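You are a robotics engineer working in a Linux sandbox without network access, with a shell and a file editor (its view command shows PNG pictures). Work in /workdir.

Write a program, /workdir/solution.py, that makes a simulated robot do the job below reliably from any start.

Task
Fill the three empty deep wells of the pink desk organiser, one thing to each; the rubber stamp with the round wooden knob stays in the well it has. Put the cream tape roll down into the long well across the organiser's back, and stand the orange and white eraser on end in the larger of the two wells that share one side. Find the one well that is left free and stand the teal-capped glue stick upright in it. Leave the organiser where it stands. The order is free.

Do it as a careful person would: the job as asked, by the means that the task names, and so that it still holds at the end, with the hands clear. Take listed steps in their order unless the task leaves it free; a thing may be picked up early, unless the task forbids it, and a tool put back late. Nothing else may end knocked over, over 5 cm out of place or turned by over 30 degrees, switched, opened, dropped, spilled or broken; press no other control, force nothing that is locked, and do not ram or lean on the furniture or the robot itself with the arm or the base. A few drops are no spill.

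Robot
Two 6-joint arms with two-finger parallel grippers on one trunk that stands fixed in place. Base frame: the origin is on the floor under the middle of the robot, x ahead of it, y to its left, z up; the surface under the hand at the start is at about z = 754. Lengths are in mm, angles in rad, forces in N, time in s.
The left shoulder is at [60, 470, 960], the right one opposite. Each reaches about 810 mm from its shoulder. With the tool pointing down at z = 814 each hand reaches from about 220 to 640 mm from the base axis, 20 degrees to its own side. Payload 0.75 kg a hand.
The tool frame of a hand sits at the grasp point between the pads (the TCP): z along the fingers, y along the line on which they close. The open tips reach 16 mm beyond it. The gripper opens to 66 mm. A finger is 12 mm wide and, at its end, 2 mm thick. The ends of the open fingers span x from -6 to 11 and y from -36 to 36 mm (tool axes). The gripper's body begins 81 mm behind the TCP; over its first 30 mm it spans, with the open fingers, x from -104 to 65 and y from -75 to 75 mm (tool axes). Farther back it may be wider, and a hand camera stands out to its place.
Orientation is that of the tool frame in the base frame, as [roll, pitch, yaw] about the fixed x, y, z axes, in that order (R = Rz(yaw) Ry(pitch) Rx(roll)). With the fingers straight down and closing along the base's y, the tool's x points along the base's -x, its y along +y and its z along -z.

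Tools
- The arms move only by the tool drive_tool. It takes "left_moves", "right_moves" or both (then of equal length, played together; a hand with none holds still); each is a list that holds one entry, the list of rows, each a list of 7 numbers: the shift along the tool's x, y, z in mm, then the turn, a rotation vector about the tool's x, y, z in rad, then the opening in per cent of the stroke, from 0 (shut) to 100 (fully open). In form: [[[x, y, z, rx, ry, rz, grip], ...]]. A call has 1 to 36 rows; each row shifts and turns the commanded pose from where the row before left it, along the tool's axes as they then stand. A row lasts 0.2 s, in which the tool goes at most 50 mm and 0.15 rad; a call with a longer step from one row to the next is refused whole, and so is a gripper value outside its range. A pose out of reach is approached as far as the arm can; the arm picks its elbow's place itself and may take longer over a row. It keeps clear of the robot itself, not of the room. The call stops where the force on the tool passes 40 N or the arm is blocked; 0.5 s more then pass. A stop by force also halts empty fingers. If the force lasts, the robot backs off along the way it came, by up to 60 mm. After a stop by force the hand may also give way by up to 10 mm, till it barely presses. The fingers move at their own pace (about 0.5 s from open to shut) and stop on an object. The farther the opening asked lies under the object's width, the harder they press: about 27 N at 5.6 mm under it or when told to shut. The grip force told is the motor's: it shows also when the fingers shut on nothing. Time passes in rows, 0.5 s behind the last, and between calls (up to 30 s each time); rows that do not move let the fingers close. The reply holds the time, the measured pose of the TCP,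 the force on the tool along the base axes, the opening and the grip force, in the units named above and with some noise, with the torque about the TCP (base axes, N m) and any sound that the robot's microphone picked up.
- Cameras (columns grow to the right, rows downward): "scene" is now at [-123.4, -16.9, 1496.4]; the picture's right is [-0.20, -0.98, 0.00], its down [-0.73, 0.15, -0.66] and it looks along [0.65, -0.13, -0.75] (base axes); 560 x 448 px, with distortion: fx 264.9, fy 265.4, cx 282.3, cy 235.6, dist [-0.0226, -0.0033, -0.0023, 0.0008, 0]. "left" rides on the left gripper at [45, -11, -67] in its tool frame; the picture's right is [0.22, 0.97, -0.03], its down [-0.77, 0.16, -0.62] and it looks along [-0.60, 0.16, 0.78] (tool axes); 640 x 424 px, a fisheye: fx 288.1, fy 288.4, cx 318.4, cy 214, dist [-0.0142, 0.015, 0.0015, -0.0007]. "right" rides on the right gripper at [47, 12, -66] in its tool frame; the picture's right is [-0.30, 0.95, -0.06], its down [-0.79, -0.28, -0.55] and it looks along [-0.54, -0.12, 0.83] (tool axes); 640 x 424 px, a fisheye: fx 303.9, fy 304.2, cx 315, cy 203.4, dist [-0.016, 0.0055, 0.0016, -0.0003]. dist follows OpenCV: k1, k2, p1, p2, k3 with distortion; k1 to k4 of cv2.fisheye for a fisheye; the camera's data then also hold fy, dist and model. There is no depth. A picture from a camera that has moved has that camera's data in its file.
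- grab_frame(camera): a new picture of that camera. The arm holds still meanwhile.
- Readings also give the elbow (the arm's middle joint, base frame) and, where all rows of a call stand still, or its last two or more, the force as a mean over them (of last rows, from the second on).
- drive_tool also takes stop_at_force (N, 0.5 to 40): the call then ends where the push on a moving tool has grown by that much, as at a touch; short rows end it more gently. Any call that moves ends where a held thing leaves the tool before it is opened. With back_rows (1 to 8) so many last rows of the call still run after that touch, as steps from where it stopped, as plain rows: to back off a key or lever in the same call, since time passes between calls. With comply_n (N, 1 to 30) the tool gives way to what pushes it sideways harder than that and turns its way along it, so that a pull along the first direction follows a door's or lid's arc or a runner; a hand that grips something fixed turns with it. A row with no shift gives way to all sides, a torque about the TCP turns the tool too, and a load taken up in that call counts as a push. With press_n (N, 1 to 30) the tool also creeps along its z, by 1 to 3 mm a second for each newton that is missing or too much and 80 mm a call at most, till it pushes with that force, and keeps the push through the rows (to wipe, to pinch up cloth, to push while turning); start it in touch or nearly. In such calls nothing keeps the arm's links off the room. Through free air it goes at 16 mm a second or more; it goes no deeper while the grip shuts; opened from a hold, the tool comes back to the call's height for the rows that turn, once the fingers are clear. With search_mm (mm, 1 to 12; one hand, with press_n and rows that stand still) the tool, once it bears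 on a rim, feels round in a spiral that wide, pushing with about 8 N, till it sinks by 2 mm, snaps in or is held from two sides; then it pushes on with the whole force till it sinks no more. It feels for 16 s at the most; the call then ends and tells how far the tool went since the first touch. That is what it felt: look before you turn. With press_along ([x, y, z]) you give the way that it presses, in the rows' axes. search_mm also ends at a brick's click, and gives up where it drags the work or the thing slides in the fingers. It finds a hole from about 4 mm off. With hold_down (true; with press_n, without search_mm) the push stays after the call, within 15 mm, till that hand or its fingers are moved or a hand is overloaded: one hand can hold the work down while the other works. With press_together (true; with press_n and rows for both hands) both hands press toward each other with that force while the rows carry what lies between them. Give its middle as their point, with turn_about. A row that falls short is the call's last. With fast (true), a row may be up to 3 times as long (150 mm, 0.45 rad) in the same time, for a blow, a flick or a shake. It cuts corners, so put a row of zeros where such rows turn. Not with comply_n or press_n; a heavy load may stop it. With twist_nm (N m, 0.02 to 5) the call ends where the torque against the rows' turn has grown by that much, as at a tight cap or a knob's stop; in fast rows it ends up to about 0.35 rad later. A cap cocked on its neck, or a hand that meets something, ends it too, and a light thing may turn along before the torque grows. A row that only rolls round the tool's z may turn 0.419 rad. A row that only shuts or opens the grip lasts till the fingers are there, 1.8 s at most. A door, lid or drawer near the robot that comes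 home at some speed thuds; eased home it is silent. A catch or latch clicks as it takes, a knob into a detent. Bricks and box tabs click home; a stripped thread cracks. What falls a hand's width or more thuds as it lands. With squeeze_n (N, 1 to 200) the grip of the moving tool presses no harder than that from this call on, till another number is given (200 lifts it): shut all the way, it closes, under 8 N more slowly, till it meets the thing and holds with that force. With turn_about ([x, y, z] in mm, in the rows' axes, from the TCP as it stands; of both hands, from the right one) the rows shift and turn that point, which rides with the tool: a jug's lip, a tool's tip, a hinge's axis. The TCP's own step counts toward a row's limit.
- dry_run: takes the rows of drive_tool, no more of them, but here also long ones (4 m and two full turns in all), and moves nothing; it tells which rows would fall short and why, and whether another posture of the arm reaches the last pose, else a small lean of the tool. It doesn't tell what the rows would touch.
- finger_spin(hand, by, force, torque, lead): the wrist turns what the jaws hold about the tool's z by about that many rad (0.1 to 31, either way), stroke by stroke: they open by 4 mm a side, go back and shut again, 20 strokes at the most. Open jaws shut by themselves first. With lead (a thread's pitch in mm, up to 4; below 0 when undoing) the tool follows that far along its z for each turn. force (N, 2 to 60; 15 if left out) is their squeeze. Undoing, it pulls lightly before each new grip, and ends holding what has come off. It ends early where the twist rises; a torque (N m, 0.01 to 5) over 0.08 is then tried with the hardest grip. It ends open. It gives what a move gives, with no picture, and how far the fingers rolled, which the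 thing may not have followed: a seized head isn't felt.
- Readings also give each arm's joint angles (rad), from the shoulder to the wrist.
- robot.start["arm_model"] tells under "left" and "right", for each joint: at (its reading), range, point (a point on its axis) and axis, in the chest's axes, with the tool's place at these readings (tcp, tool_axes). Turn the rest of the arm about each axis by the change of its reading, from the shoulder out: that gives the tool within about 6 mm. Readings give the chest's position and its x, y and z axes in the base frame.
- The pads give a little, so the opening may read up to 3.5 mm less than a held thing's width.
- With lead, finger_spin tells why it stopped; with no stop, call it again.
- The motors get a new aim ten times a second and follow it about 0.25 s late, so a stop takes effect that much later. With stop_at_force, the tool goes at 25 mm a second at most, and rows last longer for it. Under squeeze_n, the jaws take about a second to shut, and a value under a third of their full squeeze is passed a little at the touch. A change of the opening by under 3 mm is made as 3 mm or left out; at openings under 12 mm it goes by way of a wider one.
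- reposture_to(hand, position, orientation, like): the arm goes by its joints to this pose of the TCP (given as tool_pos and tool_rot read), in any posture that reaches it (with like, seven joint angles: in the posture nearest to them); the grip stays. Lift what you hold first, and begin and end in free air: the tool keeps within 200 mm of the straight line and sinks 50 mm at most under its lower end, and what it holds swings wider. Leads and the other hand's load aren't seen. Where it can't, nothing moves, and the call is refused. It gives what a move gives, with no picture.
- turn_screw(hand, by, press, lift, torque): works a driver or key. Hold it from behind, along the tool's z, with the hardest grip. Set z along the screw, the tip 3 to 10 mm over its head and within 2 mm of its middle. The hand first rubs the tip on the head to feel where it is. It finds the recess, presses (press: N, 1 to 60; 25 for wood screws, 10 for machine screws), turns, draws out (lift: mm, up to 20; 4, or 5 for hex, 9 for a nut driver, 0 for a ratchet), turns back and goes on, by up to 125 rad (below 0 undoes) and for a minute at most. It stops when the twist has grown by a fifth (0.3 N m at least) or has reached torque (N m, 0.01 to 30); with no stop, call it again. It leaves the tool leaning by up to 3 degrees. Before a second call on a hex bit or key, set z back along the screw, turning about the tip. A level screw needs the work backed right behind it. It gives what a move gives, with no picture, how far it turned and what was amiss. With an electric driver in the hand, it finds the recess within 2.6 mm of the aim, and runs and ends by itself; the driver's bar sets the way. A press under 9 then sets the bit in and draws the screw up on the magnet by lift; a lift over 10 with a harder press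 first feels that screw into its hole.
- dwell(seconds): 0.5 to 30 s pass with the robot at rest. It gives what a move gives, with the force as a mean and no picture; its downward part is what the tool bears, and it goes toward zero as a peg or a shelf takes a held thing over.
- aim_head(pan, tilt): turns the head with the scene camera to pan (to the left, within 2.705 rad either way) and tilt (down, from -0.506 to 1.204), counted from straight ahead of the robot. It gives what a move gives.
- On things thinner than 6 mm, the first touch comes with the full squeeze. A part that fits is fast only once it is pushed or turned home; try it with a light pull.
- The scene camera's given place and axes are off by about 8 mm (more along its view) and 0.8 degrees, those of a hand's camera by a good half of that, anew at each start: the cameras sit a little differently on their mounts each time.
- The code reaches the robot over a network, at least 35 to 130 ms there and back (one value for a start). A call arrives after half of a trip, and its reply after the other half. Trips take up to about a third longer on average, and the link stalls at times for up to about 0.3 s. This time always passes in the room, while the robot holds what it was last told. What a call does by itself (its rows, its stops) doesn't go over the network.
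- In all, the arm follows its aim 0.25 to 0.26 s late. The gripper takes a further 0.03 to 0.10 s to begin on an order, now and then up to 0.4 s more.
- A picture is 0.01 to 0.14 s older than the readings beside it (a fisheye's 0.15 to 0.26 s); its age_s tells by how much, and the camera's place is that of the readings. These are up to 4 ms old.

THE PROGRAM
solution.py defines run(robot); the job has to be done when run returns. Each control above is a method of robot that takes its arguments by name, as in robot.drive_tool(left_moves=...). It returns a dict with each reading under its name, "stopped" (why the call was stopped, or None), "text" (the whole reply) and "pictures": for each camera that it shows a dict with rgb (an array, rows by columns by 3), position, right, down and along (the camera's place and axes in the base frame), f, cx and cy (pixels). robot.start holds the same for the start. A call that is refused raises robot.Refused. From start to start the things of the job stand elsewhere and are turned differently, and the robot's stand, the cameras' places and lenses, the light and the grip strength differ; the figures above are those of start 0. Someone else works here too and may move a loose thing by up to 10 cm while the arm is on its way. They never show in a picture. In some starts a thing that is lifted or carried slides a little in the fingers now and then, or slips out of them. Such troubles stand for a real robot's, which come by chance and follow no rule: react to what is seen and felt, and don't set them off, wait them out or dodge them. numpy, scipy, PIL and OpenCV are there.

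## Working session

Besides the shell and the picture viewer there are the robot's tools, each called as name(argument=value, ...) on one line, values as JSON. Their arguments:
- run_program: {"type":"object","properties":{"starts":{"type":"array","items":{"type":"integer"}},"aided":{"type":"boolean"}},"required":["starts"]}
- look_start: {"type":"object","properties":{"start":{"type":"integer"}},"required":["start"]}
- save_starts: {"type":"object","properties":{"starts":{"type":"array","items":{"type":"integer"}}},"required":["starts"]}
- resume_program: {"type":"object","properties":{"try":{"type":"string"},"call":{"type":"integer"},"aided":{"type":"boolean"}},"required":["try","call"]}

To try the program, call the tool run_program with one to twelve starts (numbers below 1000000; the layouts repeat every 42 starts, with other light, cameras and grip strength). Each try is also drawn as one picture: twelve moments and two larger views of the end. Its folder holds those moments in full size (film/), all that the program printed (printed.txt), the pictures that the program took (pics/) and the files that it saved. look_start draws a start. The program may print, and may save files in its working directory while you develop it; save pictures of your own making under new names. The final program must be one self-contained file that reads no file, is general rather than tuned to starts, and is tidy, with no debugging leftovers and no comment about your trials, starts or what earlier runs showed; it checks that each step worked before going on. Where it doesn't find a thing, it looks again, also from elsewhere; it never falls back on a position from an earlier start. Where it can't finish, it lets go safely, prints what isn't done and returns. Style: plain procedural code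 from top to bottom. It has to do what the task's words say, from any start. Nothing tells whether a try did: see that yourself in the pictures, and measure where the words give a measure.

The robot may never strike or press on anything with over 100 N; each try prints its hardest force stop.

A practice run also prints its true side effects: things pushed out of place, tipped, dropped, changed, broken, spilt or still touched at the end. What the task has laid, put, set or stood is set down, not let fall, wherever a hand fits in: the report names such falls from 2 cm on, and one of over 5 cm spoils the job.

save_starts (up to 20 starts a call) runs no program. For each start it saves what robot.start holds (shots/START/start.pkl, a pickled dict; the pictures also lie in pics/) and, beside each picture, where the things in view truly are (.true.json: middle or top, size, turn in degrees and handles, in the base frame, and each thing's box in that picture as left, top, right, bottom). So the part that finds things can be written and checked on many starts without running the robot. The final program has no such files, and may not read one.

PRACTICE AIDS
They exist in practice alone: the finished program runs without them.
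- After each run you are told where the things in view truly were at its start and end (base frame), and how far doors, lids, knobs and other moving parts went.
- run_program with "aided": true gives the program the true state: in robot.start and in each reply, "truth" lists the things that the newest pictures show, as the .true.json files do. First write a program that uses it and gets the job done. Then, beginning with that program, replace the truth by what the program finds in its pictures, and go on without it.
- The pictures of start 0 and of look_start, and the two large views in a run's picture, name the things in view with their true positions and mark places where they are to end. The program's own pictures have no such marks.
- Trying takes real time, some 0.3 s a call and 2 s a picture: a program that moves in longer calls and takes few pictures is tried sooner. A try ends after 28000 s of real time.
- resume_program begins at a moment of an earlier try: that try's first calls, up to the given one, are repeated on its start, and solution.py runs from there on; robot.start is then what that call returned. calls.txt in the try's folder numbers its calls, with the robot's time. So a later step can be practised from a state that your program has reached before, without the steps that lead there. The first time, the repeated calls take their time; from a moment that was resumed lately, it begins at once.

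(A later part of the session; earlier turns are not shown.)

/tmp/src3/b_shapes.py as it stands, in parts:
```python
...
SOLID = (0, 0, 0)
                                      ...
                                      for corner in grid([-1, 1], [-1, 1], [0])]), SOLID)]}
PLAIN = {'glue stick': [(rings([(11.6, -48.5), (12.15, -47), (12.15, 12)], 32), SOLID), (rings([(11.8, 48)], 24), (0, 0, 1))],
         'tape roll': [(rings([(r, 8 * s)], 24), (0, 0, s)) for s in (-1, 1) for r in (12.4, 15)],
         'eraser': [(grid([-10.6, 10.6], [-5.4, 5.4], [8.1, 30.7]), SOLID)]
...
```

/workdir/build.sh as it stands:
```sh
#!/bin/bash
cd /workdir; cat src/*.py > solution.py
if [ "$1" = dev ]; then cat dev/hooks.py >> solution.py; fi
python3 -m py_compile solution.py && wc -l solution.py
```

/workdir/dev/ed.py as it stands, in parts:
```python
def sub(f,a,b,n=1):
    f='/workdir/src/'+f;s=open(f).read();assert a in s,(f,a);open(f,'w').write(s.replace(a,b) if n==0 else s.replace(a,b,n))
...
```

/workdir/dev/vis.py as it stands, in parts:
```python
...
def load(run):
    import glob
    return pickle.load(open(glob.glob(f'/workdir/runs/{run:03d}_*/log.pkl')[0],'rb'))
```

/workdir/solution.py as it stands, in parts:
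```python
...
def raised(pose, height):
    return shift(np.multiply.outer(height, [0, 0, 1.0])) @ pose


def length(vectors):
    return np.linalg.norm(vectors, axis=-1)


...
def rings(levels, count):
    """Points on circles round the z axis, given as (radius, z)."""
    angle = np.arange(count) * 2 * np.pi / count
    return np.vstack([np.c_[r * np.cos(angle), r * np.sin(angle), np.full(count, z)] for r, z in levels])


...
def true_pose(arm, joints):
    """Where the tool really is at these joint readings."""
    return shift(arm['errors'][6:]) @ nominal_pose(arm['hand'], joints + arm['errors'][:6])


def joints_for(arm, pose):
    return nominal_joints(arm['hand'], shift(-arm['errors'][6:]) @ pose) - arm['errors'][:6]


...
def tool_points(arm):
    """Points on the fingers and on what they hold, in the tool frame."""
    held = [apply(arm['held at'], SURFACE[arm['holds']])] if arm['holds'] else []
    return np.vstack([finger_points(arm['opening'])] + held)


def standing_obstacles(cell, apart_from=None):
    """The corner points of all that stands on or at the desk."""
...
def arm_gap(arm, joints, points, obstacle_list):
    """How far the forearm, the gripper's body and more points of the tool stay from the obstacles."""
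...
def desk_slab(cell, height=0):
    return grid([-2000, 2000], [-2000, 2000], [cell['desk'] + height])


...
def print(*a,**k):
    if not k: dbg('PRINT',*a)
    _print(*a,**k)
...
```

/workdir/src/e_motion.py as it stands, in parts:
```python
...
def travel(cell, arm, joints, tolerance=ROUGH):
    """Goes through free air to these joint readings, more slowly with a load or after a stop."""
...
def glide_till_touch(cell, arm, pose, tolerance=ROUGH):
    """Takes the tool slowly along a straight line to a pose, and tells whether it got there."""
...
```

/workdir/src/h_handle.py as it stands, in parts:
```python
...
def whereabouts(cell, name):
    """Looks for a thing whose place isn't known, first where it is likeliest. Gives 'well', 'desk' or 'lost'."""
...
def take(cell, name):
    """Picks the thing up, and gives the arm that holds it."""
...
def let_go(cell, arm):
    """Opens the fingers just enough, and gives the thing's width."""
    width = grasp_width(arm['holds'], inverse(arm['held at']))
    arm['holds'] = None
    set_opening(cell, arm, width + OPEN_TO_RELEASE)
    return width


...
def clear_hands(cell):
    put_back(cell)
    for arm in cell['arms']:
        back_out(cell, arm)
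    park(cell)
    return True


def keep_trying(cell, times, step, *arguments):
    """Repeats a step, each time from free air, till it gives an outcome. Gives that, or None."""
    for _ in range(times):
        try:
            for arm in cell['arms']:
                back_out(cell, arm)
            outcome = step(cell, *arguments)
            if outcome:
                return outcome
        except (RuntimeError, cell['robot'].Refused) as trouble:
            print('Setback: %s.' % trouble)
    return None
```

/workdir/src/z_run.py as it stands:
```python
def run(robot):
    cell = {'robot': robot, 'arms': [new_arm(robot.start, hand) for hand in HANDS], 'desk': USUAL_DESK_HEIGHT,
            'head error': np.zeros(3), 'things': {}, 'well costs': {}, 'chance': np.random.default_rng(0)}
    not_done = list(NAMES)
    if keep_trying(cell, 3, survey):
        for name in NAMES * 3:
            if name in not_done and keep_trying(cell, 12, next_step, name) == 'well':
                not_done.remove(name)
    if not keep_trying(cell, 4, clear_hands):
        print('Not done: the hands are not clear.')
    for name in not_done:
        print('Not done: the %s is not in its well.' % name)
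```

```bash
cd /workdir && cat src/d_clear.py src/e_motion.py
```

```text
# ------------------------------------------------------------------ reaching and keeping clear

JOINT_LOW = np.array([-2.9, -1.7, 0.7, -1.6, 0.35, -2.95])
JOINT_HIGH = np.array([2.9, 1.18, 2.9, 1.6, 2.13, 2.95])
PARKED = np.array([0.3, -0.5, 1.8, 0.0, 1.75, 0.3])
ASIDE = np.array([0.0, 0.1, 1.3, 0.0, 1.85, 0.0])


def box_points(low, high):
    """Points spread over the faces of a box."""
    points = grid(*[np.linspace(a, b, int((b - a) / 31) + 2) for a, b in zip(low, high)])
    return points[((points == low) | (points == high)).any(1)]


# The gripper's rail, motor, camera and wrist in the tool frame, and the forearm in its own frame.
BODY = np.vstack([box_points([-40, -76, -108], [28, 76, -80]), box_points([-104, -26, -140], [-44, 26, -81]),
                  box_points([45, -28, -111], [70, 28, -62]), rings([(42, z) for z in (-130, -165, -200, -230)], 8)])
FOREARM_POINTS = apply(turn('y', -QUARTER), rings([(32, z) for z in np.linspace(25, FOREARM, 11)], 6))
PLATFORM = grid([-400, 182], [-600, 600], [835])
ARM_BASE = grid([-80, 80], [-80, 80], [40])
DIVIDER = grid([-11, 11], [-5, 700], [215])

# The desk's maps lie round the organiser; their rows go along its x.
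MAP_STEP = 2.5
MAP_AXIS = np.arange(-180, 181) * MAP_STEP
MAP_POINTS = grid(MAP_AXIS, MAP_AXIS, [0]).reshape(len(MAP_AXIS), -1, 3)


def true_pose(arm, joints):
    """Where the tool really is at these joint readings."""
    return shift(arm['errors'][6:]) @ nominal_pose(arm['hand'], joints + arm['errors'][:6])


def joints_for(arm, pose):
    return nominal_joints(arm['hand'], shift(-arm['errors'][6:]) @ pose) - arm['errors'][:6]


def joint_room(joints):
    """The least angle that is left to a joint's limit; below 0 the pose is out of reach."""
    return np.minimum(joints - JOINT_LOW, JOINT_HIGH - joints).min(-1)


def strain(joints):
    """A cost for postures near a limit, with a stretched elbow or with a twisted forearm."""
    room = joint_room(joints)
    return (np.where(room > 0, 40 * np.maximum(0.12 - room, 0), np.inf)
            + 25 * np.maximum(1 - joints[..., 2], 0) + 4 * np.maximum(np.abs(joints[..., 3]) - 0.7, 0))


def finger_points(opening, spacing=12):
    """Points along the fingers' edges and under their carriages, in the tool frame."""
    depths = np.arange(0, 62, spacing)
    return np.vstack([finger_corners(depths, opening, side).reshape(-1, 3) for side in (-1, 1)]
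                     + [grid([-40, -6, 27], side * (opening / 2 + np.array([0, 27])), [-55]) for side in (-1, 1)])


def tool_points(arm):
    """Points on the fingers and on what they hold, in the tool frame."""
    held = [apply(arm['held at'], SURFACE[arm['holds']])] if arm['holds'] else []
    return np.vstack([finger_points(arm['opening'])] + held)


def standing_obstacles(cell, apart_from=None):
    """The corner points of all that stands on or at the desk."""
    found = [PLATFORM] + [SHOULDER[hand] + ARM_BASE for hand in HANDS]
    found += [apply(pose, SURFACE[name]) for name, pose in cell['things'].items() if name != apart_from]
    found += [apply(cell[name], points) for name, points in (('organiser', ORGANISER_BOX), ('divider', DIVIDER))
              if name in cell]
    return found


def obstacles(cell, arm):
    """The standing obstacles and the other arm's gripper."""
    return standing_obstacles(cell) + [apply(true_pose(other, other['joints']), BODY)
                                       for other in cell['arms'] if other is not arm]


def gap_to(obstacle_list, points):
    """The least distance of each set of points from upright boxes round the obstacles."""
    x, y, z = np.ascontiguousarray(np.moveaxis(points, -1, 0), np.float32)
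    least = np.full(x.shape[:-1], np.inf)
    for corners in obstacle_list:
        (mx, my), (long, wide), angle = cv2.minAreaRect(corners[:, :2].astype(np.float32))
        c, s = float(np.cos(np.radians(angle))), float(np.sin(np.radians(angle)))
        beside = np.maximum(np.abs(c * x + s * y - (c * mx + s * my)) - long / 2,
                            np.abs(c * y - s * x - (c * my - s * mx)) - wide / 2)
        least = np.minimum(least, np.maximum(beside, z - float(corners[:, 2].max())).min(-1))
    return least


def arm_gap(arm, joints, points, obstacle_list):
    """How far the forearm, the gripper's body and more points of the tool stay from the obstacles."""
    gaps, points = [], np.vstack([points, BODY])
    for part in np.array_split(joints.reshape(-1, 6), 1 + joints.size // 1500):
        forearm = apply(forearm_pose(arm['hand'], part + arm['errors'][:6]), FOREARM_POINTS) + arm['errors'][6:]
        gaps.append(gap_to(obstacle_list, np.concatenate([apply(true_pose(arm, part), points), forearm], 1)))
    return np.concatenate(gaps).reshape(joints.shape[:-1])


def desk_slab(cell, height=0):
    return grid([-2000, 2000], [-2000, 2000], [cell['desk'] + height])


def on_map(cell, name, points):
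    """What one of the desk's maps holds under these points."""
    return sample(cell[name].T, (apply(inverse(cell['map frame']), points) - MAP_AXIS[0]) / MAP_STEP, 0)


def free_path(cell, arm, goal):
    """A short, smooth way through joint space that keeps well off everything, or None.

    A held thing is kept over the desk, the farther from its edge the higher it is.
    """
    points, obstacle_list = tool_points(arm), obstacles(cell, arm) + [desk_slab(cell)]
    share = np.linspace(0, 1, 33)[:, None]
    straight, bulges = np.linspace(arm['joints'], goal, 33), 4 * share * (1 - share) * np.c_[1 - share, share]
    chance, detour = np.random.default_rng(0), np.zeros((2, 6))
    for scale in (0, 0.5, 0.25, 0.15, 0.08, 0.5, 0.15, 0.1, 0.1, 0.06):
        scales = np.linspace(0, scale, 70 if scale else 1)[:, None, None]
        detours = detour + chance.normal(0, scales, (len(scales), 2, 6))
        paths = straight + bulges @ detours
        gaps, places = arm_gap(arm, paths, points, obstacle_list), true_pose(arm, paths)[..., :3, 3]
        wanted = np.minimum(gaps[:, :1] + 80 * length(paths - paths[:, :1]),
                            gaps[:, -1:] + 80 * length(paths - paths[:, -1:]))
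        short = np.maximum(np.minimum(wanted, 35 + arm['doubt']) - gaps, 0).max(1)
        beyond = np.maximum(np.minimum(joint_room(straight), 0) - joint_room(paths), 0).max(1)
        far = 8 * length(np.diff(paths, axis=1)) + 0.06 * length(np.diff(places, axis=1))
        costs = short + 1000 * beyond + far.sum(1)
        if arm['holds']:
            margin = 90 + 0.4 * (places[..., 2] - cell['desk'])
            costs += 0.6 * np.maximum(margin - on_map(cell, 'from edge', places), 0).mean(1)
        best = costs.argmin()
        detour = detours[best]
        if short[best] < 5 and not arm['holds']:
            break
    return paths[best] if gaps[best].min() > min(8 + arm['doubt'], *gaps[best, [0, -1]] - 2) else None


# ------------------------------------------------------------------ moving

# A joint stays behind its command by about PLAY, and the shoulder sags the more the farther it reaches.
PLAY = np.array([0.002, 0.016, 0.006, 0.002, 0.003, 0.003])
SAG_PER_MM = np.array([0, 9e-5, 0, 0, 0, 0])
FINE, ROUGH, HELD_BACK, STRETCHED = 1.8, 30.0, 13.0, 1.1


def read_pose(reply, hand):
    pose = shift(reply[hand + '_tool_pos'])
    pose[:3, :3] = Rotation.from_euler('xyz', reply[hand + '_tool_rot']).as_matrix()
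    return pose


def note_readings(arm, reply):
    arm['joints'] = nominal_joints(arm['hand'], read_pose(reply, arm['hand']))
    arm['opening'] = reply[arm['hand'] + '_grip_width']


def new_arm(start, hand):
    mount = inverse(read_pose(start, hand)) @ given_camera_pose(start['pictures'][hand])
    arm = {'hand': hand, 'given mount': mount, 'mount': mount, 'errors': np.zeros(9), 'doubt': 30.0,
           'handicap': 3.0, 'sightings': [], 'way': np.zeros(6), 'play': PLAY, 'grip': 100.0, 'holds': None}
    note_readings(arm, start)
    arm['command'] = arm['joints']
    return arm


def send(cell, arm, commands):
    """Drives through commanded joint angles, and tells whether the robot got through them."""
    poses = nominal_pose(arm['hand'], np.vstack([arm['command'], commands]))
    rows = np.c_[to_vector(inverse(poses[:-1]) @ poses[1:]), np.full(len(commands), arm['grip'])]
    for part in np.array_split(np.arange(len(rows)), -(-len(rows) // 36)):
        reply = cell['robot'].drive_tool(**{arm['hand'] + '_moves': [rows[part].tolist()]})
        note_readings(arm, reply)
        arm['command'] = commands[part[-1]]
        if reply['stopped']:
            arm['command'], arm['way'] = arm['joints'], np.zeros(6)
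        if arm['holds'] and arm['opening'] < 0.7 * grasp_width(arm['holds'], inverse(arm['held at'])):
            name, arm['holds'] = arm['holds'], None
            raise RuntimeError('the %s slipped out of the fingers' % name)
        if reply['stopped']:
            return False
    return True


def lead(arm, joints, ways):
    """How far the commands lie beyond joint readings, after moves that went these ways."""
    gripper = apply(nominal_pose(arm['hand'], joints), [[0, 0, -130]]) - SHOULDER[arm['hand']]
    return arm['play'] * ways - length(gripper[..., :2]) * SAG_PER_MM


def tension(arm):
    """What the commands have beyond their lead. It grows where something holds the arm back."""
    return arm['command'] - arm['joints'] - lead(arm, arm['joints'], arm['way'])


def follow(cell, arm, path, speed):
    """Moves along joint readings, easing in and out, with commands that make up for play and sag.

    The path begins at the present readings. At speed 1 a row goes 30 mm or turns by 0.11 rad, but
    less with a stretched arm, whose friction shows as a large force.
    """
    poses = nominal_pose(arm['hand'], path)
    steps = to_vector(inverse(poses[:-1]) @ poses[1:])
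    effort = np.max([length(steps[:, :3]) / 30, length(steps[:, 3:]) / 0.11,
                     np.abs(np.diff(path, axis=0)).max(1) / 0.13], 0)
    along = np.r_[0, np.cumsum(effort * np.interp(path[1:, 2], [0.7, STRETCHED], [1.8, 1]) + 1e-9)]
    count = int(along[-1] / speed) + 4
    pace = np.minimum(np.minimum(np.arange(count), np.arange(count)[::-1]) + 1, 4)
    marks = np.r_[0, np.cumsum(pace)] / pace.sum() * along[-1]
    path = np.stack([np.interp(marks, along, joint) for joint in path.T], 1)
    ways = [arm['way']]
    for step in np.diff(path, axis=0):
        ways.append(np.clip(ways[-1] + step / 0.0005, -1, 1))
    commands = path + lead(arm, path, ways) + tension(arm)
    arm['way'] = ways[-1]
    return send(cell, arm, commands[[*range(1, count + 1), count]])


def tip_offsets(arm, joints):
    """How points round the fingertips would move on going to other joint readings."""
    points = [[0, 0, TIP_Z], [0, 30, 0], [0, -30, 0], [0, 0, 70]]
    moves = apply(nominal_pose(arm['hand'], joints), points) - apply(nominal_pose(arm['hand'], arm['joints']), points)
    return moves.reshape(np.shape(joints)[:-1] + (12,)) / 2


def settle(cell, arm, joints, tolerance, slack):
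    """Corrects what is left of a move, and tells whether the tool got there without being held back.

    Joints move in small jerks, so as few as possible are used. The slack is the free arm's tension.
    """
    for attempt in range(7):
        off, push = tip_offsets(arm, joints), tension(arm) - slack
        pushed = tip_offsets(arm, arm['joints'] + push)
        if length(pushed) > (HELD_BACK if pushed[2] < 2 else 3 * HELD_BACK) and length(off) > 3:
            send(cell, arm, np.linspace(arm['command'], arm['command'] - push, 6))
            return False
        if length(off) < tolerance * (1 + attempt / 6) or attempt == 6:
            return length(off) < tolerance + 4
        effects, choices = tip_offsets(arm, arm['joints'] + np.eye(6) / 1000).T * 1000, []
        for used in grid(*[[0, 1]] * 6)[1:]:
            step = used * np.linalg.solve((effects * used).T @ (effects * used) + 60 * np.eye(6), used * (off @ effects))
            choices.append((length(effects @ step - off) + 0.1 * used.sum() + 0.15 * (step * arm['way'] < 0).sum(), step))
        aim, way = arm['joints'] + min(choices, key=lambda choice: choice[0])[1], arm['way']
        if follow(cell, arm, np.array([arm['joints'], aim]), 0.4):
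            arm['play'] = np.clip(arm['play'] + 0.1 * (arm['way'] - way) * (aim - arm['joints']), 0, 1.5 * PLAY)
        else:
            slack = tension(arm)


def travel(cell, arm, joints, tolerance=ROUGH):
    """Goes through free air to these joint readings, more slowly with a load or after a stop."""
    for speed in (0.6 if arm['holds'] else 1.0, 0.5, 0.3):
        path = free_path(cell, arm, joints)
        if path is not None and follow(cell, arm, path, speed) and settle(cell, arm, joints, tolerance, tension(arm)):
            return
    raise RuntimeError('the %s arm has no free way' % arm['hand'])


def glide_till_touch(cell, arm, pose, tolerance=ROUGH):
    """Takes the tool slowly along a straight line to a pose, and tells whether it got there."""
    for speed in (0.25, 0.12)[:1 + (arm['joints'][2] < STRETCHED)]:
        here, slack = true_pose(arm, arm['joints']), tension(arm)
        way = to_vector(inverse(here) @ pose)
        path = joints_for(arm, np.array([here @ from_vector(way * share) for share in np.linspace(0, 1, 13)]))
        if follow(cell, arm, path, speed):
            return settle(cell, arm, path[-1], tolerance, slack)
    return False


def glide(cell, arm, pose, tolerance=ROUGH):
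    if not glide_till_touch(cell, arm, pose, tolerance):
        raise RuntimeError('the %s hand is held back' % arm['hand'])


def highest_over(cell, arm, pose, most):
    """The pose raised by up to so much, as far as the arm reaches with ease and keeps clear."""
    poses = raised(pose, np.linspace(0, most, 7))
    joints = joints_for(arm, poses)
    gaps = np.minimum(arm_gap(arm, joints, tool_points(arm), standing_obstacles(cell) + [desk_slab(cell)]), 40)
    return poses[np.argmax(gaps - strain(joints))]


def back_out(cell, arm):
    """Raises the tool straight up till it is clear of everything, and opens empty fingers."""
    poses = raised(true_pose(arm, arm['joints']), np.arange(0, 150, 10))
    joints = joints_for(arm, poses)
    gaps = arm_gap(arm, joints, tool_points(arm), standing_obstacles(cell) + [desk_slab(cell, 12)])
    best = np.where(joint_room(joints) > -0.1, np.minimum(gaps, 15), -np.inf).argmax()
    if best:
        glide(cell, arm, poses[best], 4 * FINE)
    if not arm['holds'] and arm['grip'] < 100:
        set_opening(cell, arm, STROKE)


def park(cell, apart_from=None):
    for arm in cell['arms']:
        if arm is not apart_from and length(tip_offsets(arm, PARKED)) > 40:
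            travel(cell, arm, PARKED)


def set_opening(cell, arm, opening):
    arm['grip'] = float(np.clip(100 * opening / STROKE, 0, 100))
    send(cell, arm, np.tile(arm['command'], (3, 1)))
```

```bash
cd /workdir && cat src/f_survey.py; cat dev/hooks.py
```

```text
# ------------------------------------------------------------------ looking

USUAL_DESK_HEIGHT = 754.0
FROM_ABOVE, ASLANT, ANY_SLANT = (0.0, 0.15), (0.5, 0.7), (0.0, 0.72)
ERROR_SPREAD = np.array([0.012, 0.01, 0.014, 0.035, 0.025, 0.03, 5, 5, 5])


def place_view(cell, view, camera):
    """Gives a view its camera's pose, and with it the part of the picture that the organiser covers."""
    view['camera'], view['organiser'] = camera, np.zeros_like(view['hidden'])
    if 'organiser' in cell:
        view['organiser'] = hull_mask(view['picture'], apply(inverse(camera) @ cell['organiser'], ORGANISER_BOX), 3)


def arms_mask(cell, picture, camera):
    """The part of the head's picture that the arms cover."""
    mask, cube = np.zeros(picture['rgb'].shape[:2], bool), grid([-25, 25], [-25, 25], [-25, 25])
    for arm in cell['arms']:
        elbow, wrist = apply(forearm_pose(arm['hand'], arm['joints']), [[-FOREARM, 0, 0], [0, 0, 0]])
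        gripper = apply(true_pose(arm, arm['joints']), grid([-40, 60], [-70, 70], [-WRIST_TO_TCP, 25]))
        for part in ((SHOULDER[arm['hand']] + cube, elbow + 2 * cube), (elbow + cube, wrist + cube), (gripper,)):
            mask |= hull_mask(picture, apply(inverse(camera), np.vstack(part)))
    return mask


def take_view(cell, arm=None):
    """A picture from an arm's camera, or from the head's, with all that is known about it."""
    source = arm['hand'] if arm else 'scene'
    picture = cell['robot'].grab_frame(camera=source)['pictures'][source]
    view, camera = {'picture': picture, 'tints': tints(picture)}, given_camera_pose(picture)
    red, _, light = view['tints']
    black = (light < -1.3) & (np.abs(red) < 0.15)
    view['hidden'] = grown(np.pad(black[1:-1, 1:-1], 1, constant_values=True), 2)
    if arm:
        if arm['mount'] is arm['given mount']:
            mount, agreeing = fit_mount(picture, arm['mount'], arm['opening'])
            if agreeing >= 45:
                arm['mount'] = mount
        view['robot'] = finger_mask(picture, arm['mount'], arm['opening'])
        view['hidden'] |= view['robot']
        view['joints'] = nominal_joints(source, camera @ inverse(arm['given mount']))
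        camera = true_pose(arm, view['joints']) @ arm['mount']
    else:
        view['robot'] = arms_mask(cell, picture, camera)
        camera = shift(cell['head error']) @ camera
    place_view(cell, view, camera)
    return view


def viewpoints(cell, arm, target, distance, slants):
    """Joint readings at which the camera sees a point from at least so far, and a cost for each.

    The line of sight should lean by an angle between the two slants.
    """
    chance, count, eye = cell['chance'], 4000, arm['mount'][:3, 3]
    farther = 280 * chance.random((count, 1)) ** 2
    poses = (shift(target) @ turn('z', chance.uniform(-np.pi, np.pi, count))
             @ turn('y', np.pi + chance.uniform(0, 1.1, count)) @ turn('z', chance.uniform(-np.pi, np.pi, count))
             @ shift(-eye - unit([0, 0, 55] - eye) * (distance + farther)))
    joints, eyes = joints_for(arm, poses), apply(poses, [eye])[:, 0]
    slant = np.arccos(unit(eyes - target)[:, 2])
    costs = strain(joints) + 3 * slant ** 2 + 25 * np.abs(slant - np.clip(slant, *slants)) + farther[:, 0] / 100
    in_the_way = [corners for corners in obstacles(cell, arm) if gap_to([corners], target[None]) > 5]
    good = (costs < costs.min() + 18) & (gap_to(in_the_way, np.linspace(eyes, target, 20, axis=1)[:, :-2]) > 12)
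    floor = desk_slab(cell, 100 if 'divider' in cell else DIVIDER[0, 2])
    good[good] = arm_gap(arm, joints[good], tool_points(arm), obstacles(cell, arm) + [floor]) > 20 + arm['doubt']
    if not good.any():
        raise RuntimeError('the %s hand cannot look there' % arm['hand'])
    return joints[good], costs[good]


# ------------------------------------------------------------------ surveying the desk

def shows_near(view, centre, radius):
    """The part of a picture that shows the level of a point within some distance of it."""
    return length(on_level(view['camera'], all_rays(view['picture']), centre[2]) - centre) < radius


def spot_organiser(cell, view):
    """The organiser's rough pose in the head's picture, or None. Its light tray tells front from back."""
    mask = colour_mask(view, 'organiser') & shows_near(view, [0, 0, cell['desk'] + 50], 1250)
    poses = find_on_desk(view, 'organiser', cell['desk'], mask, np.eye(4))
    if not poses:
        return None
    ways = poses[0] @ turn('z', [0, np.pi])
    tray = pixels_of(view, apply(ways, grid(np.linspace(-35, 35, 8), np.linspace(-60, -35, 4), [TRAY_WALL_HEIGHT])))
    return ways[sample(view['tints'][2], tray, -1).mean(1).argmax()]


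def note_things(cell, view, sought):
    """Notes where the view shows things on the desk, and gives the names of those that it shows.

    It looks for the sought ones, and for others whose known place is in plain view.
    """
    around, seen = shows_near(view, apply(cell['organiser'], [[0, -120, 40]])[0], 480), []
    covered = grown(view['hidden'] | view['robot'], 8).astype(float)
    plain = [name for name, pose in cell['things'].items()
             if name not in sought and not sample(covered, pixels_of(view, apply(pose, SURFACE[name])), 1).any()]
    for name in [*sought, *plain]:
        before = cell['things'].get(name, RESTS[name][0])
        for pose in find_on_desk(view, name, cell['desk'], colour_mask(view, name) & around, before):
            line_of_sight = np.linspace(apply(pose, COLOURED_POINTS[name]).mean(0), view['camera'][:3, 3], 100)
            if gap_to([apply(cell['organiser'], ORGANISER_BOX)], line_of_sight) > -3:
                cell['things'][name] = pose
                seen.append(name)
                break
    return seen


def desk_map(cell, views):
    """How light the desk is round the organiser, or 0 where it doesn't show."""
    points, layers = apply(cell['organiser'], MAP_POINTS), []
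    for view in views:
        light = sample(np.where(view['robot'] | view['organiser'], np.nan, view['tints'][2]), pixels_of(view, points))
        central = (length(MAP_POINTS) < MAP_AXIS[-10]) & (unit(apply(inverse(view['camera']), points))[..., 2] > 0.55)
        layers.append(np.where(central, np.exp(light), np.nan))
    return np.ma.median(np.ma.masked_invalid(layers), 0).filled(0).astype(np.float32)


def note_desk(cell, views):
    """Maps how far each place lies from the desk's edge and how much plain desk it has round it."""
    light = desk_map(cell, views)
    dark = grown(~grown(light > 0.45, 4), 4)
    parts = cv2.connectedComponents((dark & ((light > 0) | (length(MAP_POINTS) > 300))).astype(np.uint8))[1]
    for name, mask in (('plain round', light > 0.45), ('from edge', parts != parts[0, 0])):
        cell[name] = MAP_STEP * distance_transform_edt(mask)
    cell['map frame'] = cell['organiser']
    note_divider(cell, light)


def note_divider(cell, light):
    """Finds the white divider, at the far end of the dark gap between two desks, on the desk's map."""
    middle, best = len(MAP_AXIS) // 2, 5.0
    for angle in np.arange(-45, 45, 0.5):
        turned = cv2.warpAffine(light, cv2.getRotationMatrix2D((middle, middle), -angle, 1), light.shape)
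        turned = cv2.blur(turned, (3, 5))
        beside = np.minimum(np.roll(turned, 7, 0), np.roll(turned, -7, 0))
        known = (beside > 0.4) & (cv2.erode(turned, np.ones((9, 9))) > 0)
        total = np.cumsum(known * np.clip(1 - turned / (beside + 0.01), 0, 1) - 0.27, 1)
        run_up = total - np.minimum.accumulate(total, 1)
        if run_up.max() > best:
            best, (row, column) = run_up.max(), np.unravel_index(run_up.argmax(), run_up.shape)
            cell['divider'] = (cell['organiser'] @ turn('z', np.radians(angle))
                               @ shift([MAP_AXIS[row], MAP_AXIS[column], 0]))


def look_over_desk(cell):
    """Finds all roughly with the head, which turns till it has the organiser, clear of the arms."""
    first_aim = cell['robot'].start['head pan, tilt']
    for count, aim in enumerate([first_aim, first_aim, (0.0, 0.85), (0.9, 0.7), (-0.9, 0.7), (1.7, 0.7), (-1.7, 0.7)]):
        if count == 1:
            for arm in cell['arms']:
                travel(cell, arm, ASIDE)
        cell['robot'].aim_head(pan=aim[0], tilt=aim[1])
        view = take_view(cell)
        pose = spot_organiser(cell, view)
        if pose is None:
            continue
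        covered = view['robot'][hull_mask(view['picture'], apply(inverse(view['camera']) @ pose, ORGANISER_BOX))]
        if count or covered.mean() < 0.15:
            cell['organiser'] = pose
            place_view(cell, view, view['camera'])
            note_things(cell, view, NAMES)
            note_desk(cell, [view])
            return view
    raise RuntimeError('the organiser is nowhere in view')


def sight_organiser(cell, view):
    """The organiser's exact pose in a hand camera's frame, or None."""
    picture, to_camera = view['picture'], inverse(view['camera'])
    seen = fit_rims(picture, search_rims(picture, to_camera @ cell['organiser']), view['hidden'])
    if seen is None:
        spotted = spot_organiser(cell, view)
        if spotted is not None:
            seen = fit_rims(picture, search_rims(picture, to_camera @ spotted), view['hidden'])
    return seen


def fit_errors(cell):
    """Fits the organiser's pose and the errors of the arms' readings to all sightings of the organiser."""
    def misfit(numbers):
        organiser = shift([0, 0, numbers[3]]) @ slid(cell['organiser'], numbers)
        parts = []
        for arm, errors in zip(cell['arms'], numbers[4:].reshape(2, 9)):
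            parts.append(errors / ERROR_SPREAD)
            for joints, seen in arm['sightings']:
                off = inverse(organiser) @ true_pose({**arm, 'errors': errors}, joints) @ arm['mount'] @ seen
                parts.append(to_vector(about([0, 0, -RIM_HEIGHT], off)) / [0.6, 0.6, 0.6, 0.006, 0.006, 0.003])
        return np.concatenate(parts)

    numbers = np.concatenate([np.zeros(4)] + [arm['errors'] for arm in cell['arms']])
    numbers = least_squares(misfit, numbers, loss='soft_l1', f_scale=2.5,
                            x_scale=np.r_[10, 10, 0.05, 10, ERROR_SPREAD, ERROR_SPREAD]).x
    cell['organiser'] = shift([0, 0, numbers[3]]) @ slid(cell['organiser'], numbers)
    cell['desk'] = cell['organiser'][2, 3]
    for arm, errors in zip(cell['arms'], numbers[4:].reshape(2, 9)):
        arm['errors'] = errors


def note_organiser(cell, view, point):
    """Sets the organiser's pose right at one of its points; gives by how much, or None if it doesn't show."""
    seen = sight_organiser(cell, view)
    if seen is None:
        return None
    off = to_vector(about(-point, inverse(cell['organiser']) @ view['camera'] @ seen))
    if abs(off[2]) > 5 or length(off[3:5]) > 0.05:
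        return None
    motion = about(point, slid(np.eye(4), off[[0, 1, 5]]))
    cell['organiser'] = cell['organiser'] @ motion
    for arm in cell['arms']:
        arm['sightings'] = [(joints, pose @ motion) for joints, pose in arm['sightings']]
    if length(off[:2]) > 10:
        cell['well costs'] = {}
    return length(off[:2])


def calibrate(cell, arm):
    """Looks at the organiser from several sides, to learn where it is and where the tool truly is."""
    park(cell, arm)
    views, arm['handicap'] = [], 5 * arm['handicap']
    for _ in range(16):
        rim = apply(cell['organiser'], [[0, -20, RIM_HEIGHT]])[0]
        joints, costs = viewpoints(cell, arm, rim, 190 if arm['sightings'] else 280, ANY_SLANT)
        novelty = [length((joints - view['joints']) * [3, 2, 1, 2, 2, 0.7]) for view in views]
        travel(cell, arm, joints[np.argmin(costs + 0.5 * length(joints - arm['joints']) - 3 * np.min(novelty or [0], 0))])
        views.append(take_view(cell, arm))
        seen = sight_organiser(cell, views[-1])
        if seen is not None:
            arm['sightings'].append((views[-1]['joints'], seen))
            fit_errors(cell)
            arm['doubt'] = 15.0
        if len(arm['sightings']) >= 7 and arm['mount'] is not arm['given mount']:
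            arm['doubt'] = arm['handicap'] = 0.0
            return
    raise RuntimeError('the %s hand gets no clear view of the organiser' % arm['hand'])


def look_at(cell, arm, target, distance, slants):
    """Takes the hand's camera over a point, and gives its view from there."""
    if arm['doubt']:
        calibrate(cell, arm)
    park(cell, arm)
    joints, costs = viewpoints(cell, arm, target, distance, slants)
    travel(cell, arm, joints[np.argmin(costs + length(joints - arm['joints']))])
    return take_view(cell, arm)


def nearest_arm(cell, point):
    return min(cell['arms'], key=lambda arm: length(point - SHOULDER[arm['hand']]) + 30 * arm['handicap'])


def survey(cell):
    """Finds the organiser, the desk's height, the divider and, as far as they show, the things."""
    for arm in cell['arms']:
        travel(cell, arm, PARKED)
    head_view = look_over_desk(cell)
    arm = nearest_arm(cell, apply(cell['organiser'], [[-75, -50, 0]])[0])
    calibrate(cell, arm)
    spotted = spot_organiser(cell, head_view)
    if spotted is not None:
        cell['head error'] = cell['head error'] + (cell['organiser'] - spotted)[:3, 3]
        place_view(cell, head_view, shift(cell['head error']) @ given_camera_pose(head_view['picture']))
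    views = [head_view]
    note_desk(cell, views)
    if 'divider' in cell:
        for point in apply(cell['divider'], [[40, -60, 0], [60, -120, 0]]):
            views.append(look_at(cell, arm, point, 320, ANY_SLANT))
        note_desk(cell, views)
    cell['things'] = {}
    for view in views:
        note_things(cell, view, [name for name in NAMES if name not in cell['things']])
    return True




# ---- development hooks
import pickle as _pk, time as _time, traceback as _tb
_LOG=[];_D={'cell':None,'truth':{}};_F=open('debug.txt','w')
np.set_printoptions(suppress=True,linewidth=220,precision=1)
def dbg(*a): print('[%d]'%len(_LOG),*a,file=_F,flush=True)
class _Rob:
    def __init__(s,r): s.r=r;s.start=r.start;s.Refused=r.Refused
    def __getattr__(s,n):
        def f(**k):
            rep=getattr(s.r,n)(**k);_LOG.append((n,k,rep))
            for t in rep.get('truth') or []: _D['truth'][t['name']]=t
            if rep.get('stopped'): dbg('STOPPED',rep['stopped'][:150])
            return rep
        return f
def _wrap(name,after):
    g=globals()
    if name not in g: return
    f=g[name]
    def w(*a,**k):
        n=len(_LOG);t=_time.process_time();r=f(*a,**k)
        try: after(r,len(_LOG)-n,_time.process_time()-t,*a,**k)
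        except Exception: dbg('hook',_tb.format_exc())
        return r
    g[name]=w
def _snap(cell): return _pk.loads(_pk.dumps({k:v for k,v in cell.items() if k not in('robot',)}))
_CELLS=[]
def _rel(name):
    T=_D['truth'];o=T['desk organiser'];cell=_D['cell']
    return (cell['things'][name][:3,3]-cell['organiser'][:3,3])-(np.array(T[name]['centre'])-o['centre']+[0,0,50])
def _a_glide(r,n,t,cell,arm,pose,*a,**k):
    e=to_vector(inverse(pose)@true_pose(arm,arm['joints']));dbg('glide',arm['hand'],'calls',n,'err',pose[:3,:3]@e[:3],e[3:]*1000,'F',_LOG[-1][2].get(arm['hand']+'_force'),'z %.1f push %.1f'%(pose[2,3]-cell['desk'],_D.get('push',0)))
_wrap('glide_till_touch',_a_glide)
def _a_settle(r,n,t,cell,arm,joints,tol,slack):
    _D['push']=length(tip_offsets(arm,arm['joints']+tension(arm)-slack))
    if not r: dbg('HELD BACK')
_wrap('settle',_a_settle)
def _a_note(r,n,t,cell,view,names):
    for name in names:
        if name not in r: dbg('not seen',name);continue
        P=cell['things'][name]
        dbg('seen',name,P[:3,3],'up',P[2,:3],'yaw %.0f'%np.degrees(np.arctan2(P[1,0],P[0,0])),'vs truth',_rel(name) if name in _D['truth'] and 'desk organiser' in _D['truth'] else '','%.1fs'%t)
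_wrap('note_things',_a_note)
def _a_cal(r,n,t,cell,arm):
    E=np.array([to_vector(inverse(true_pose(arm,j))@cell['organiser']@inverse(arm['mount']@s)) for j,s in arm['sightings']])
    dbg('calibrated',arm['hand'],'calls',n,'res mm',length(E[:,:3]),'mrad',length(E[:,3:])*1000,'err',arm['errors']*([1000]*6+[1]*3),'mount',(arm['mount']-arm['given mount'])[:3,3],'%.1fs'%t)
_wrap('calibrate',_a_cal)
def _a_div(r,n,t,cell,views):
    if 'divider' in cell: v=to_vector(inverse(cell['organiser'])@cell['divider']);dbg('divider',v[:2],np.degrees(v[5]).round(1))
    else: dbg('NO DIVIDER')
_wrap('note_divider',_a_div)
def _a_view(r,n,t,cell,arm=None):
    _D['cell']=cell;c=_snap({k:v for k,v in cell.items() if k not in ('map','plain round','from edge')});_CELLS.append((len(_LOG),c))
_wrap('take_view',_a_view)
_wrap('free_path',lambda r,n,t,*a:dbg('path','NONE' if r is None else '','%.1fs'%t) if t>1.5 or r is None else 0)
_wrap('track',lambda r,n,t,view,name,f,sp:dbg('track','desk' if len(sp)==4 else 'wide' if sp[0]>3 else 'tight',r[0]*np.where(np.array(sp)<.5,57.3,1),'%.2f sum %.0f'%(r[1].mean(),(r[1]-.3).sum())))
_lean=lambda T:int(round(np.degrees(np.arccos(np.clip(-T[2,2],-1,1)))*(1 if T[2,0]>0 else -1)))
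_wrap('choose_take',lambda r,n,t,cell,name:dbg('plan take',name,r[0]['hand'],'lean',_lean(cell['things'][name]@r[1]),'%.1fs'%t))
def _a_way(r,n,t,cell,arm,name,g,rounds):
    if rounds<6: return
    if not np.isfinite(r[0]): return dbg('no way in')
    P=r[1]@arm['held at'];dbg('way in',name,'cost %.0f lean'%r[0],_lean(r[1]),'drop %.0f'%(apply(P,SURFACE[arm['holds']])[:,2].min()-cell['desk']-4),'at',(inverse(cell['organiser'])@P)[:3,3])
_wrap('way_into_well',_a_way)
_wrap('choose_spot',lambda r,n,t,cell,arm:dbg('spot cost %.0f'%r[0],r[1][:3,3],'lean',_lean(r[1]@inverse(arm['held at']))))
_wrap('note_organiser',lambda r,n,t,*a:dbg('organiser off',r and round(r,1)))
_wrap('area_in_well',lambda r,n,t,c,v,name:dbg('area',name,round(r)))
_print=print
def print(*a,**k):
    if not k: dbg('PRINT',*a)
    _print(*a,**k)
_wrap('set_opening',lambda r,n,t,cell,arm,o:dbg('opening %.1f ->'%o,arm['opening'],_LOG[-1][2].get(arm['hand']+'_grasp_force'),[l for l in _LOG[-1][2]['text'].split('\n') if 'sound' in l or 'heard' in l]))
_run=run
def run(robot):
    try: _run(_Rob(robot))
    except Exception: dbg(_tb.format_exc());print(_tb.format_exc()[-80:])
    dbg('cpu',_time.process_time())
    _pk.dump({'log':_LOG,'cells':_CELLS,'cell':_snap(_D['cell']),'start':robot.start},open('log.pkl','wb'))
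```

```bash
cd /workdir && bash build.sh && awk 'length>120{print FILENAME": "FNR": "length}' src/*.py; python3 -m pyflakes solution.py 2>&1 | head; python3 - <<'E'
import ast,collections,re
src=open('/workdir/solution.py').read();t=ast.parse(src)
loads=collections.Counter(n.id for n in ast.walk(t) if isinstance(n,ast.Name) and isinstance(n.ctx,ast.Load))
for n in t.body:
    names=[]
    if isinstance(n,ast.FunctionDef): names=[n.name]
    elif isinstance(n,ast.Assign): names=[x.id for tg in n.targets for x in ast.walk(tg) if isinstance(x,ast.Name)]
    elif isinstance(n,(ast.Import,ast.ImportFrom)): names=[a.asname or a.name for a in n.names]
    for x in names:
        if not loads[x]: print('unused',x)
for f in ast.walk(t):
    if isinstance(f,ast.FunctionDef):
        L={n.id for n in ast.walk(f) if isinstance(n,ast.Name) and isinstance(n.ctx,ast.Load)}
        S={n.id for n in ast.walk(f) if isinstance(n,ast.Name) and isinstance(n.ctx,ast.Store)}|{a.arg for a in f.args.args}
        for x in S-L-{'_'}: print('unused local',f.name,x)
keys=collections.Counter(re.findall(r"(?:cell|arm|view)\[('[^']+')\]",src));print(keys)
print([ (i+1,l) for i,l in enumerate(src.split('\n')) if re.search(r'start|trial|debug|truth|earlier|run\b',l)])
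E
cd dev; export OMP_NUM_THREADS=1; python - <<'E'
import glob,json,collections
S=collections.defaultdict(set)
for f in glob.glob('/workdir/shots/*/pics/*scene*.true.json')+glob.glob('/workdir/shots/*/*.true.json'):
    D=json.load(open(f))
    D=D if isinstance(D,list) else D.get('things',D)
    for t in D:
        if isinstance(t,dict) and 'size' in t: S[t['name']].add(tuple(t['size']))
for k,v in S.items(): print(k,len(v),sorted(v)[:3],sorted(v)[-2:])
E
```

```text
1665 solution.py
src/b_shapes.py: 33: 126
src/e_motion.py: 103: 121
src/e_motion.py: 104: 122
src/f_survey.py: 226: 122
python3.13: No module named pyflakes
unused run
Counter({"'organiser'": 30, "'joints'": 24, "'hand'": 21, "'holds'": 21, "'things'": 21, "'arms'": 18, "'robot'": 16, "'picture'": 15, "'camera'": 14, "'held at'": 14, "'mount'": 10, "'hidden'": 9, "'desk'": 9, "'errors'": 8, "'command'": 8, "'tints'": 7, "'way'": 7, "'opening'": 6, "'doubt'": 6, "'sightings'": 6, "'handicap'": 6, "'head error'": 4, "'well costs'": 4, "'map frame'": 3, "'grip'": 3, "'play'": 3, "'given mount'": 3, "'tries'": 3, "'divider'": 2, "'taken at'": 2, "'chance'": 1, "'just put in'": 1})
[(836, 'def new_arm(start, hand):'), (837, "    mount = inverse(read_pose(start, hand)) @ given_camera_pose(start['pictures'][hand])"), (840, '    note_readings(arm, start)'), (1132, "    first_aim = cell['robot'].start['head pan, tilt']"), (1654, 'def run(robot):'), (1655, "    cell = {'robot': robot, 'arms': [new_arm(robot.start, hand) for hand in HANDS], 'desk': USUAL_DESK_HEIGHT,")]
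tape roll 1 [(50.0, 50.0, 16.0)] [(50.0, 50.0, 16.0)]
glue stick 1 [(25.0, 24.0, 97.0)] [(25.0, 24.0, 97.0)]
pink organiser small well 1 [(45.0, 36.0)] [(45.0, 36.0)]
eraser 1 [(62.0, 22.0, 12.0)] [(62.0, 22.0, 12.0)]
desk organiser 1 [(200.0, 148.0, 100.0)] [(200.0, 148.0, 100.0)]
rubber stamp 1 [(62.0, 32.0, 78.0)] [(62.0, 32.0, 78.0)]
pink organiser long well 1 [(188.0, 45.0)] [(188.0, 45.0)]
pink organiser square well 1 [(45.0, 51.0)] [(45.0, 51.0)]
```

```bash
cd /workdir/dev && cat ed.py && python - <<'E'
from ed import *
import inspect
print(inspect.getsource(sub))
E
```

```text
def sub(f,a,b,n=1):
    f='/workdir/src/'+f;s=open(f).read();assert a in s,(f,a);open(f,'w').write(s.replace(a,b) if n==0 else s.replace(a,b,n))
def put(f,name,code):
    """replace a top-level function"""
    import re
    f='/workdir/src/'+f;s=open(f).read();a=s.index('def '+name+'(');m=re.search(r'\n\n\n',s[a:]);b=a+m.end() if m else len(s)
    open(f,'w').write(s[:a]+(code.strip('\n')+'\n\n\n' if code else '')+s[b:])
def sub(f,a,b,n=1):
    f='/workdir/src/'+f;s=open(f).read();assert a in s,(f,a);open(f,'w').write(s.replace(a,b) if n==0 else s.replace(a,b,n))
```

```bash
cd /workdir && cat dev/lay.py; ls runs/020_start237 runs/020_start237/pics | head -30; ls runs/020_start237/film
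```

```text
_ctg,_pod,_wiw=costs_to_go,put_on_desk,way_into_well
def costs_to_go(cell,name):
    if name!='glue stick' or _D.get('laid'): return _ctg(cell,name)
    spots=free_spots(cell,name);rng=np.random.default_rng(int(cell['desk']*10))
    fs=np.where((spots[:,2,2]<.5)&(spots[:,0,2]>.3),rng.uniform(0,25,len(spots)),np.inf)
    H=np.stack([desk_costs(cell,arm,name,spots,GRASPS[name]).min(1)+arm['handicap'] for arm in cell['arms']],1)
    fg=(H+fs[:,None,None]).min(0)
    fs=np.minimum(fs,(H+fg).min((1,2))+40)
    return (H+fs[:,None,None]).min(0),spots,fs
def way_into_well(cell,arm,name,g,r):
    return _wiw(cell,arm,name,g,r) if _D.get('laid') else (np.inf,None)
def put_on_desk(cell,arm,spot):
    _pod(cell,arm,spot)
    if not _D.get('laid') and spot[2,2]<.5 and spot[0,2]>.3: _D['laid']=1;dbg('LAID',spot[:3,3],spot[:3,2]);cell['things'].pop('glue stick')
runs/020_start237:
calls.txt
debug.txt
film
film.png
log.pkl
pics
printed.txt
solution.py

runs/020_start237/pics:
000_left.json
000_left.png
000_right.json
000_right.png
000_scene.json
000_scene.png
005_scene.json
005_scene.png
007_right.json
007_right.png
013_right.json
013_right.png
015_right.json
015_right.png
018_right.json
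018_right.png
020_right.json
020_right.png
025_right.json
00_0s.png
01_20s.png
02_45s.png
03_72s.png
04_97s.png
05_126s.png
06_149s.png
07_196s.png
08_230s.png
09_297s.png
10_351s.png
11_430s.png
```

```bash
cd /workdir/dev && python - <<'E'
from ed import *
sub('b_shapes.py',"""(12.15, 12)], 32), SOLID), (rings([(11.8, 48)], 24), (0, 0, 1))],""","""(12.15, 12)], 32), SOLID),
                        (rings([(11.8, 48)], 24), (0, 0, 1))],""")
sub('e_motion.py',"""            step = used * np.linalg.solve((effects * used).T @ (effects * used) + 60 * np.eye(6), used * (off @ effects))
            choices.append((length(effects @ step - off) + 0.1 * used.sum() + 0.15 * (step * arm['way'] < 0).sum(), step))
""","""            usable = effects * used
            step = used * np.linalg.solve(usable.T @ usable + 60 * np.eye(6), off @ usable)
            reversals = (step * arm['way'] < 0).sum()
            choices.append((length(effects @ step - off) + 0.1 * used.sum() + 0.15 * reversals, step))
""")
sub('f_survey.py',"""        travel(cell, arm, joints[np.argmin(costs + 0.5 * length(joints - arm['joints']) - 3 * np.min(novelty or [0], 0))])
""","""        costs += 0.5 * length(joints - arm['joints']) - 3 * np.min(novelty or [0], 0)
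        travel(cell, arm, joints[costs.argmin()])
""")
sub('h_handle.py',"""def keep_trying(""",'''def lower_and_let_go(cell):
    """Lowers what can't be put back onto whatever lies under it, and clears the hands."""
    for arm in cell['arms']:
        if arm['holds']:
            poses = raised(true_pose(arm, arm['joints']), -np.arange(0, 600, 2))
            gaps = arm_gap(arm, joints_for(arm, poses), tool_points(arm), standing_obstacles(cell) + [desk_slab(cell)])
            glide_till_touch(cell, arm, poses[np.argmax(gaps < 2)])
            let_go(cell, arm)
    return clear_hands(cell)


def keep_trying(''')
sub('h_handle.py',"except (RuntimeError, cell['robot'].Refused)","except (RuntimeError, ValueError, cell['robot'].Refused)")
sub('z_run.py',"    if not keep_trying(cell, 4, clear_hands):","    if not (keep_trying(cell, 4, clear_hands) or keep_trying(cell, 2, lower_and_let_go)):")
E
cd /workdir && bash build.sh dev && cat >> solution.py <<'E'
def next_step(cell,name):
    if name=='eraser' and not _D.get('took'):
        if name not in cell['things']: whereabouts(cell,name)
        take(cell,name);_D['took']=1
    return 'lost'
def put_back(cell):
    if any(a['holds'] for a in cell['arms']): raise RuntimeError('forced')
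E
awk 'length>120{print FILENAME": "FNR": "length}' src/*.py
```

```text
1758 solution.py
```

run_program(starts=[228], aided=true)

```text
start 228: the program ran to its end; ended at 145 s after 59 calls; force stops 0; side effects: none; picture: runs/021_start228/film.png
truly, at the start (base frame, mm): tape roll middle [311.0, 135.0, 756.0], turned -149.0 degrees; glue stick middle [220.0, 96.0, 797.0], turned -32.0 degrees; pink organiser small well top [414.0, 141.0, 752.0], turned -99.0 degrees; eraser middle [263.0, -166.0, 754.0], turned 68.0 degrees; rubber stamp middle [421.0, -8.0, 791.0], turned -9.0 degrees; upper drawer of the pink organiser middle [421.0, 66.0, 804.0], slid to 0.0 (shut 0.0, open 72.0); desk organiser middle [454.0, 60.0, 798.0], turned -99.0 degrees; lower drawer of the pink organiser middle [421.0, 66.0, 765.0], slid to 0.0 (shut 0.0, open 72.0); printed sheet middle [537.0, -352.0, 749.0], its own corners [[383.0, -255.0, 748.0], [394.0, -464.0, 750.0], [690.0, -448.0, 757.0], [680.0, -239.0, 748.0]], 100% lying open
truly, at the end (base frame, mm): tape roll middle [311.0, 135.0, 756.0], turned -149.0 degrees; glue stick middle [220.0, 96.0, 797.0], turned -32.0 degrees; pink organiser small well top [414.0, 141.0, 752.0], turned -99.0 degrees; eraser middle [262.0, -165.0, 754.0], turned 68.0 degrees
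truly, parts that move: upper drawer of the pink organiser slides from 0 (shut) to 72 (open) mm: 0 at the start, 0 to 0 on the way, 0 at the end; lower drawer of the pink organiser slides from 0 (shut) to 72 (open) mm: 0 at the start, 0 to 0 on the way, 0 at the end
Setback: forced.
Setback: forced.
Setback: forced.
Setback: forced.
Not done: the glue stick is not in its well.
Not done: the tape roll is not in its well.
Not done: the eraser is not in its well.
```

```bash
cd /workdir && bash build.sh && tail -14 solution.py && grep -c -E "dbg|_LOG|open\(" solution.py; md5sum solution.py
```

```text
1680 solution.py


def run(robot):
    cell = {'robot': robot, 'arms': [new_arm(robot.start, hand) for hand in HANDS], 'desk': USUAL_DESK_HEIGHT,
            'head error': np.zeros(3), 'things': {}, 'well costs': {}, 'chance': np.random.default_rng(0)}
    not_done = list(NAMES)
    if keep_trying(cell, 3, survey):
        for name in NAMES * 3:
            if name in not_done and keep_trying(cell, 12, next_step, name) == 'well':
                not_done.remove(name)
    if not (keep_trying(cell, 4, clear_hands) or keep_trying(cell, 2, lower_and_let_go)):
        print('Not done: the hands are not clear.')
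    for name in not_done:
        print('Not done: the %s is not in its well.' % name)
0
152ae7954217010b01c6184091967d51  solution.py
```

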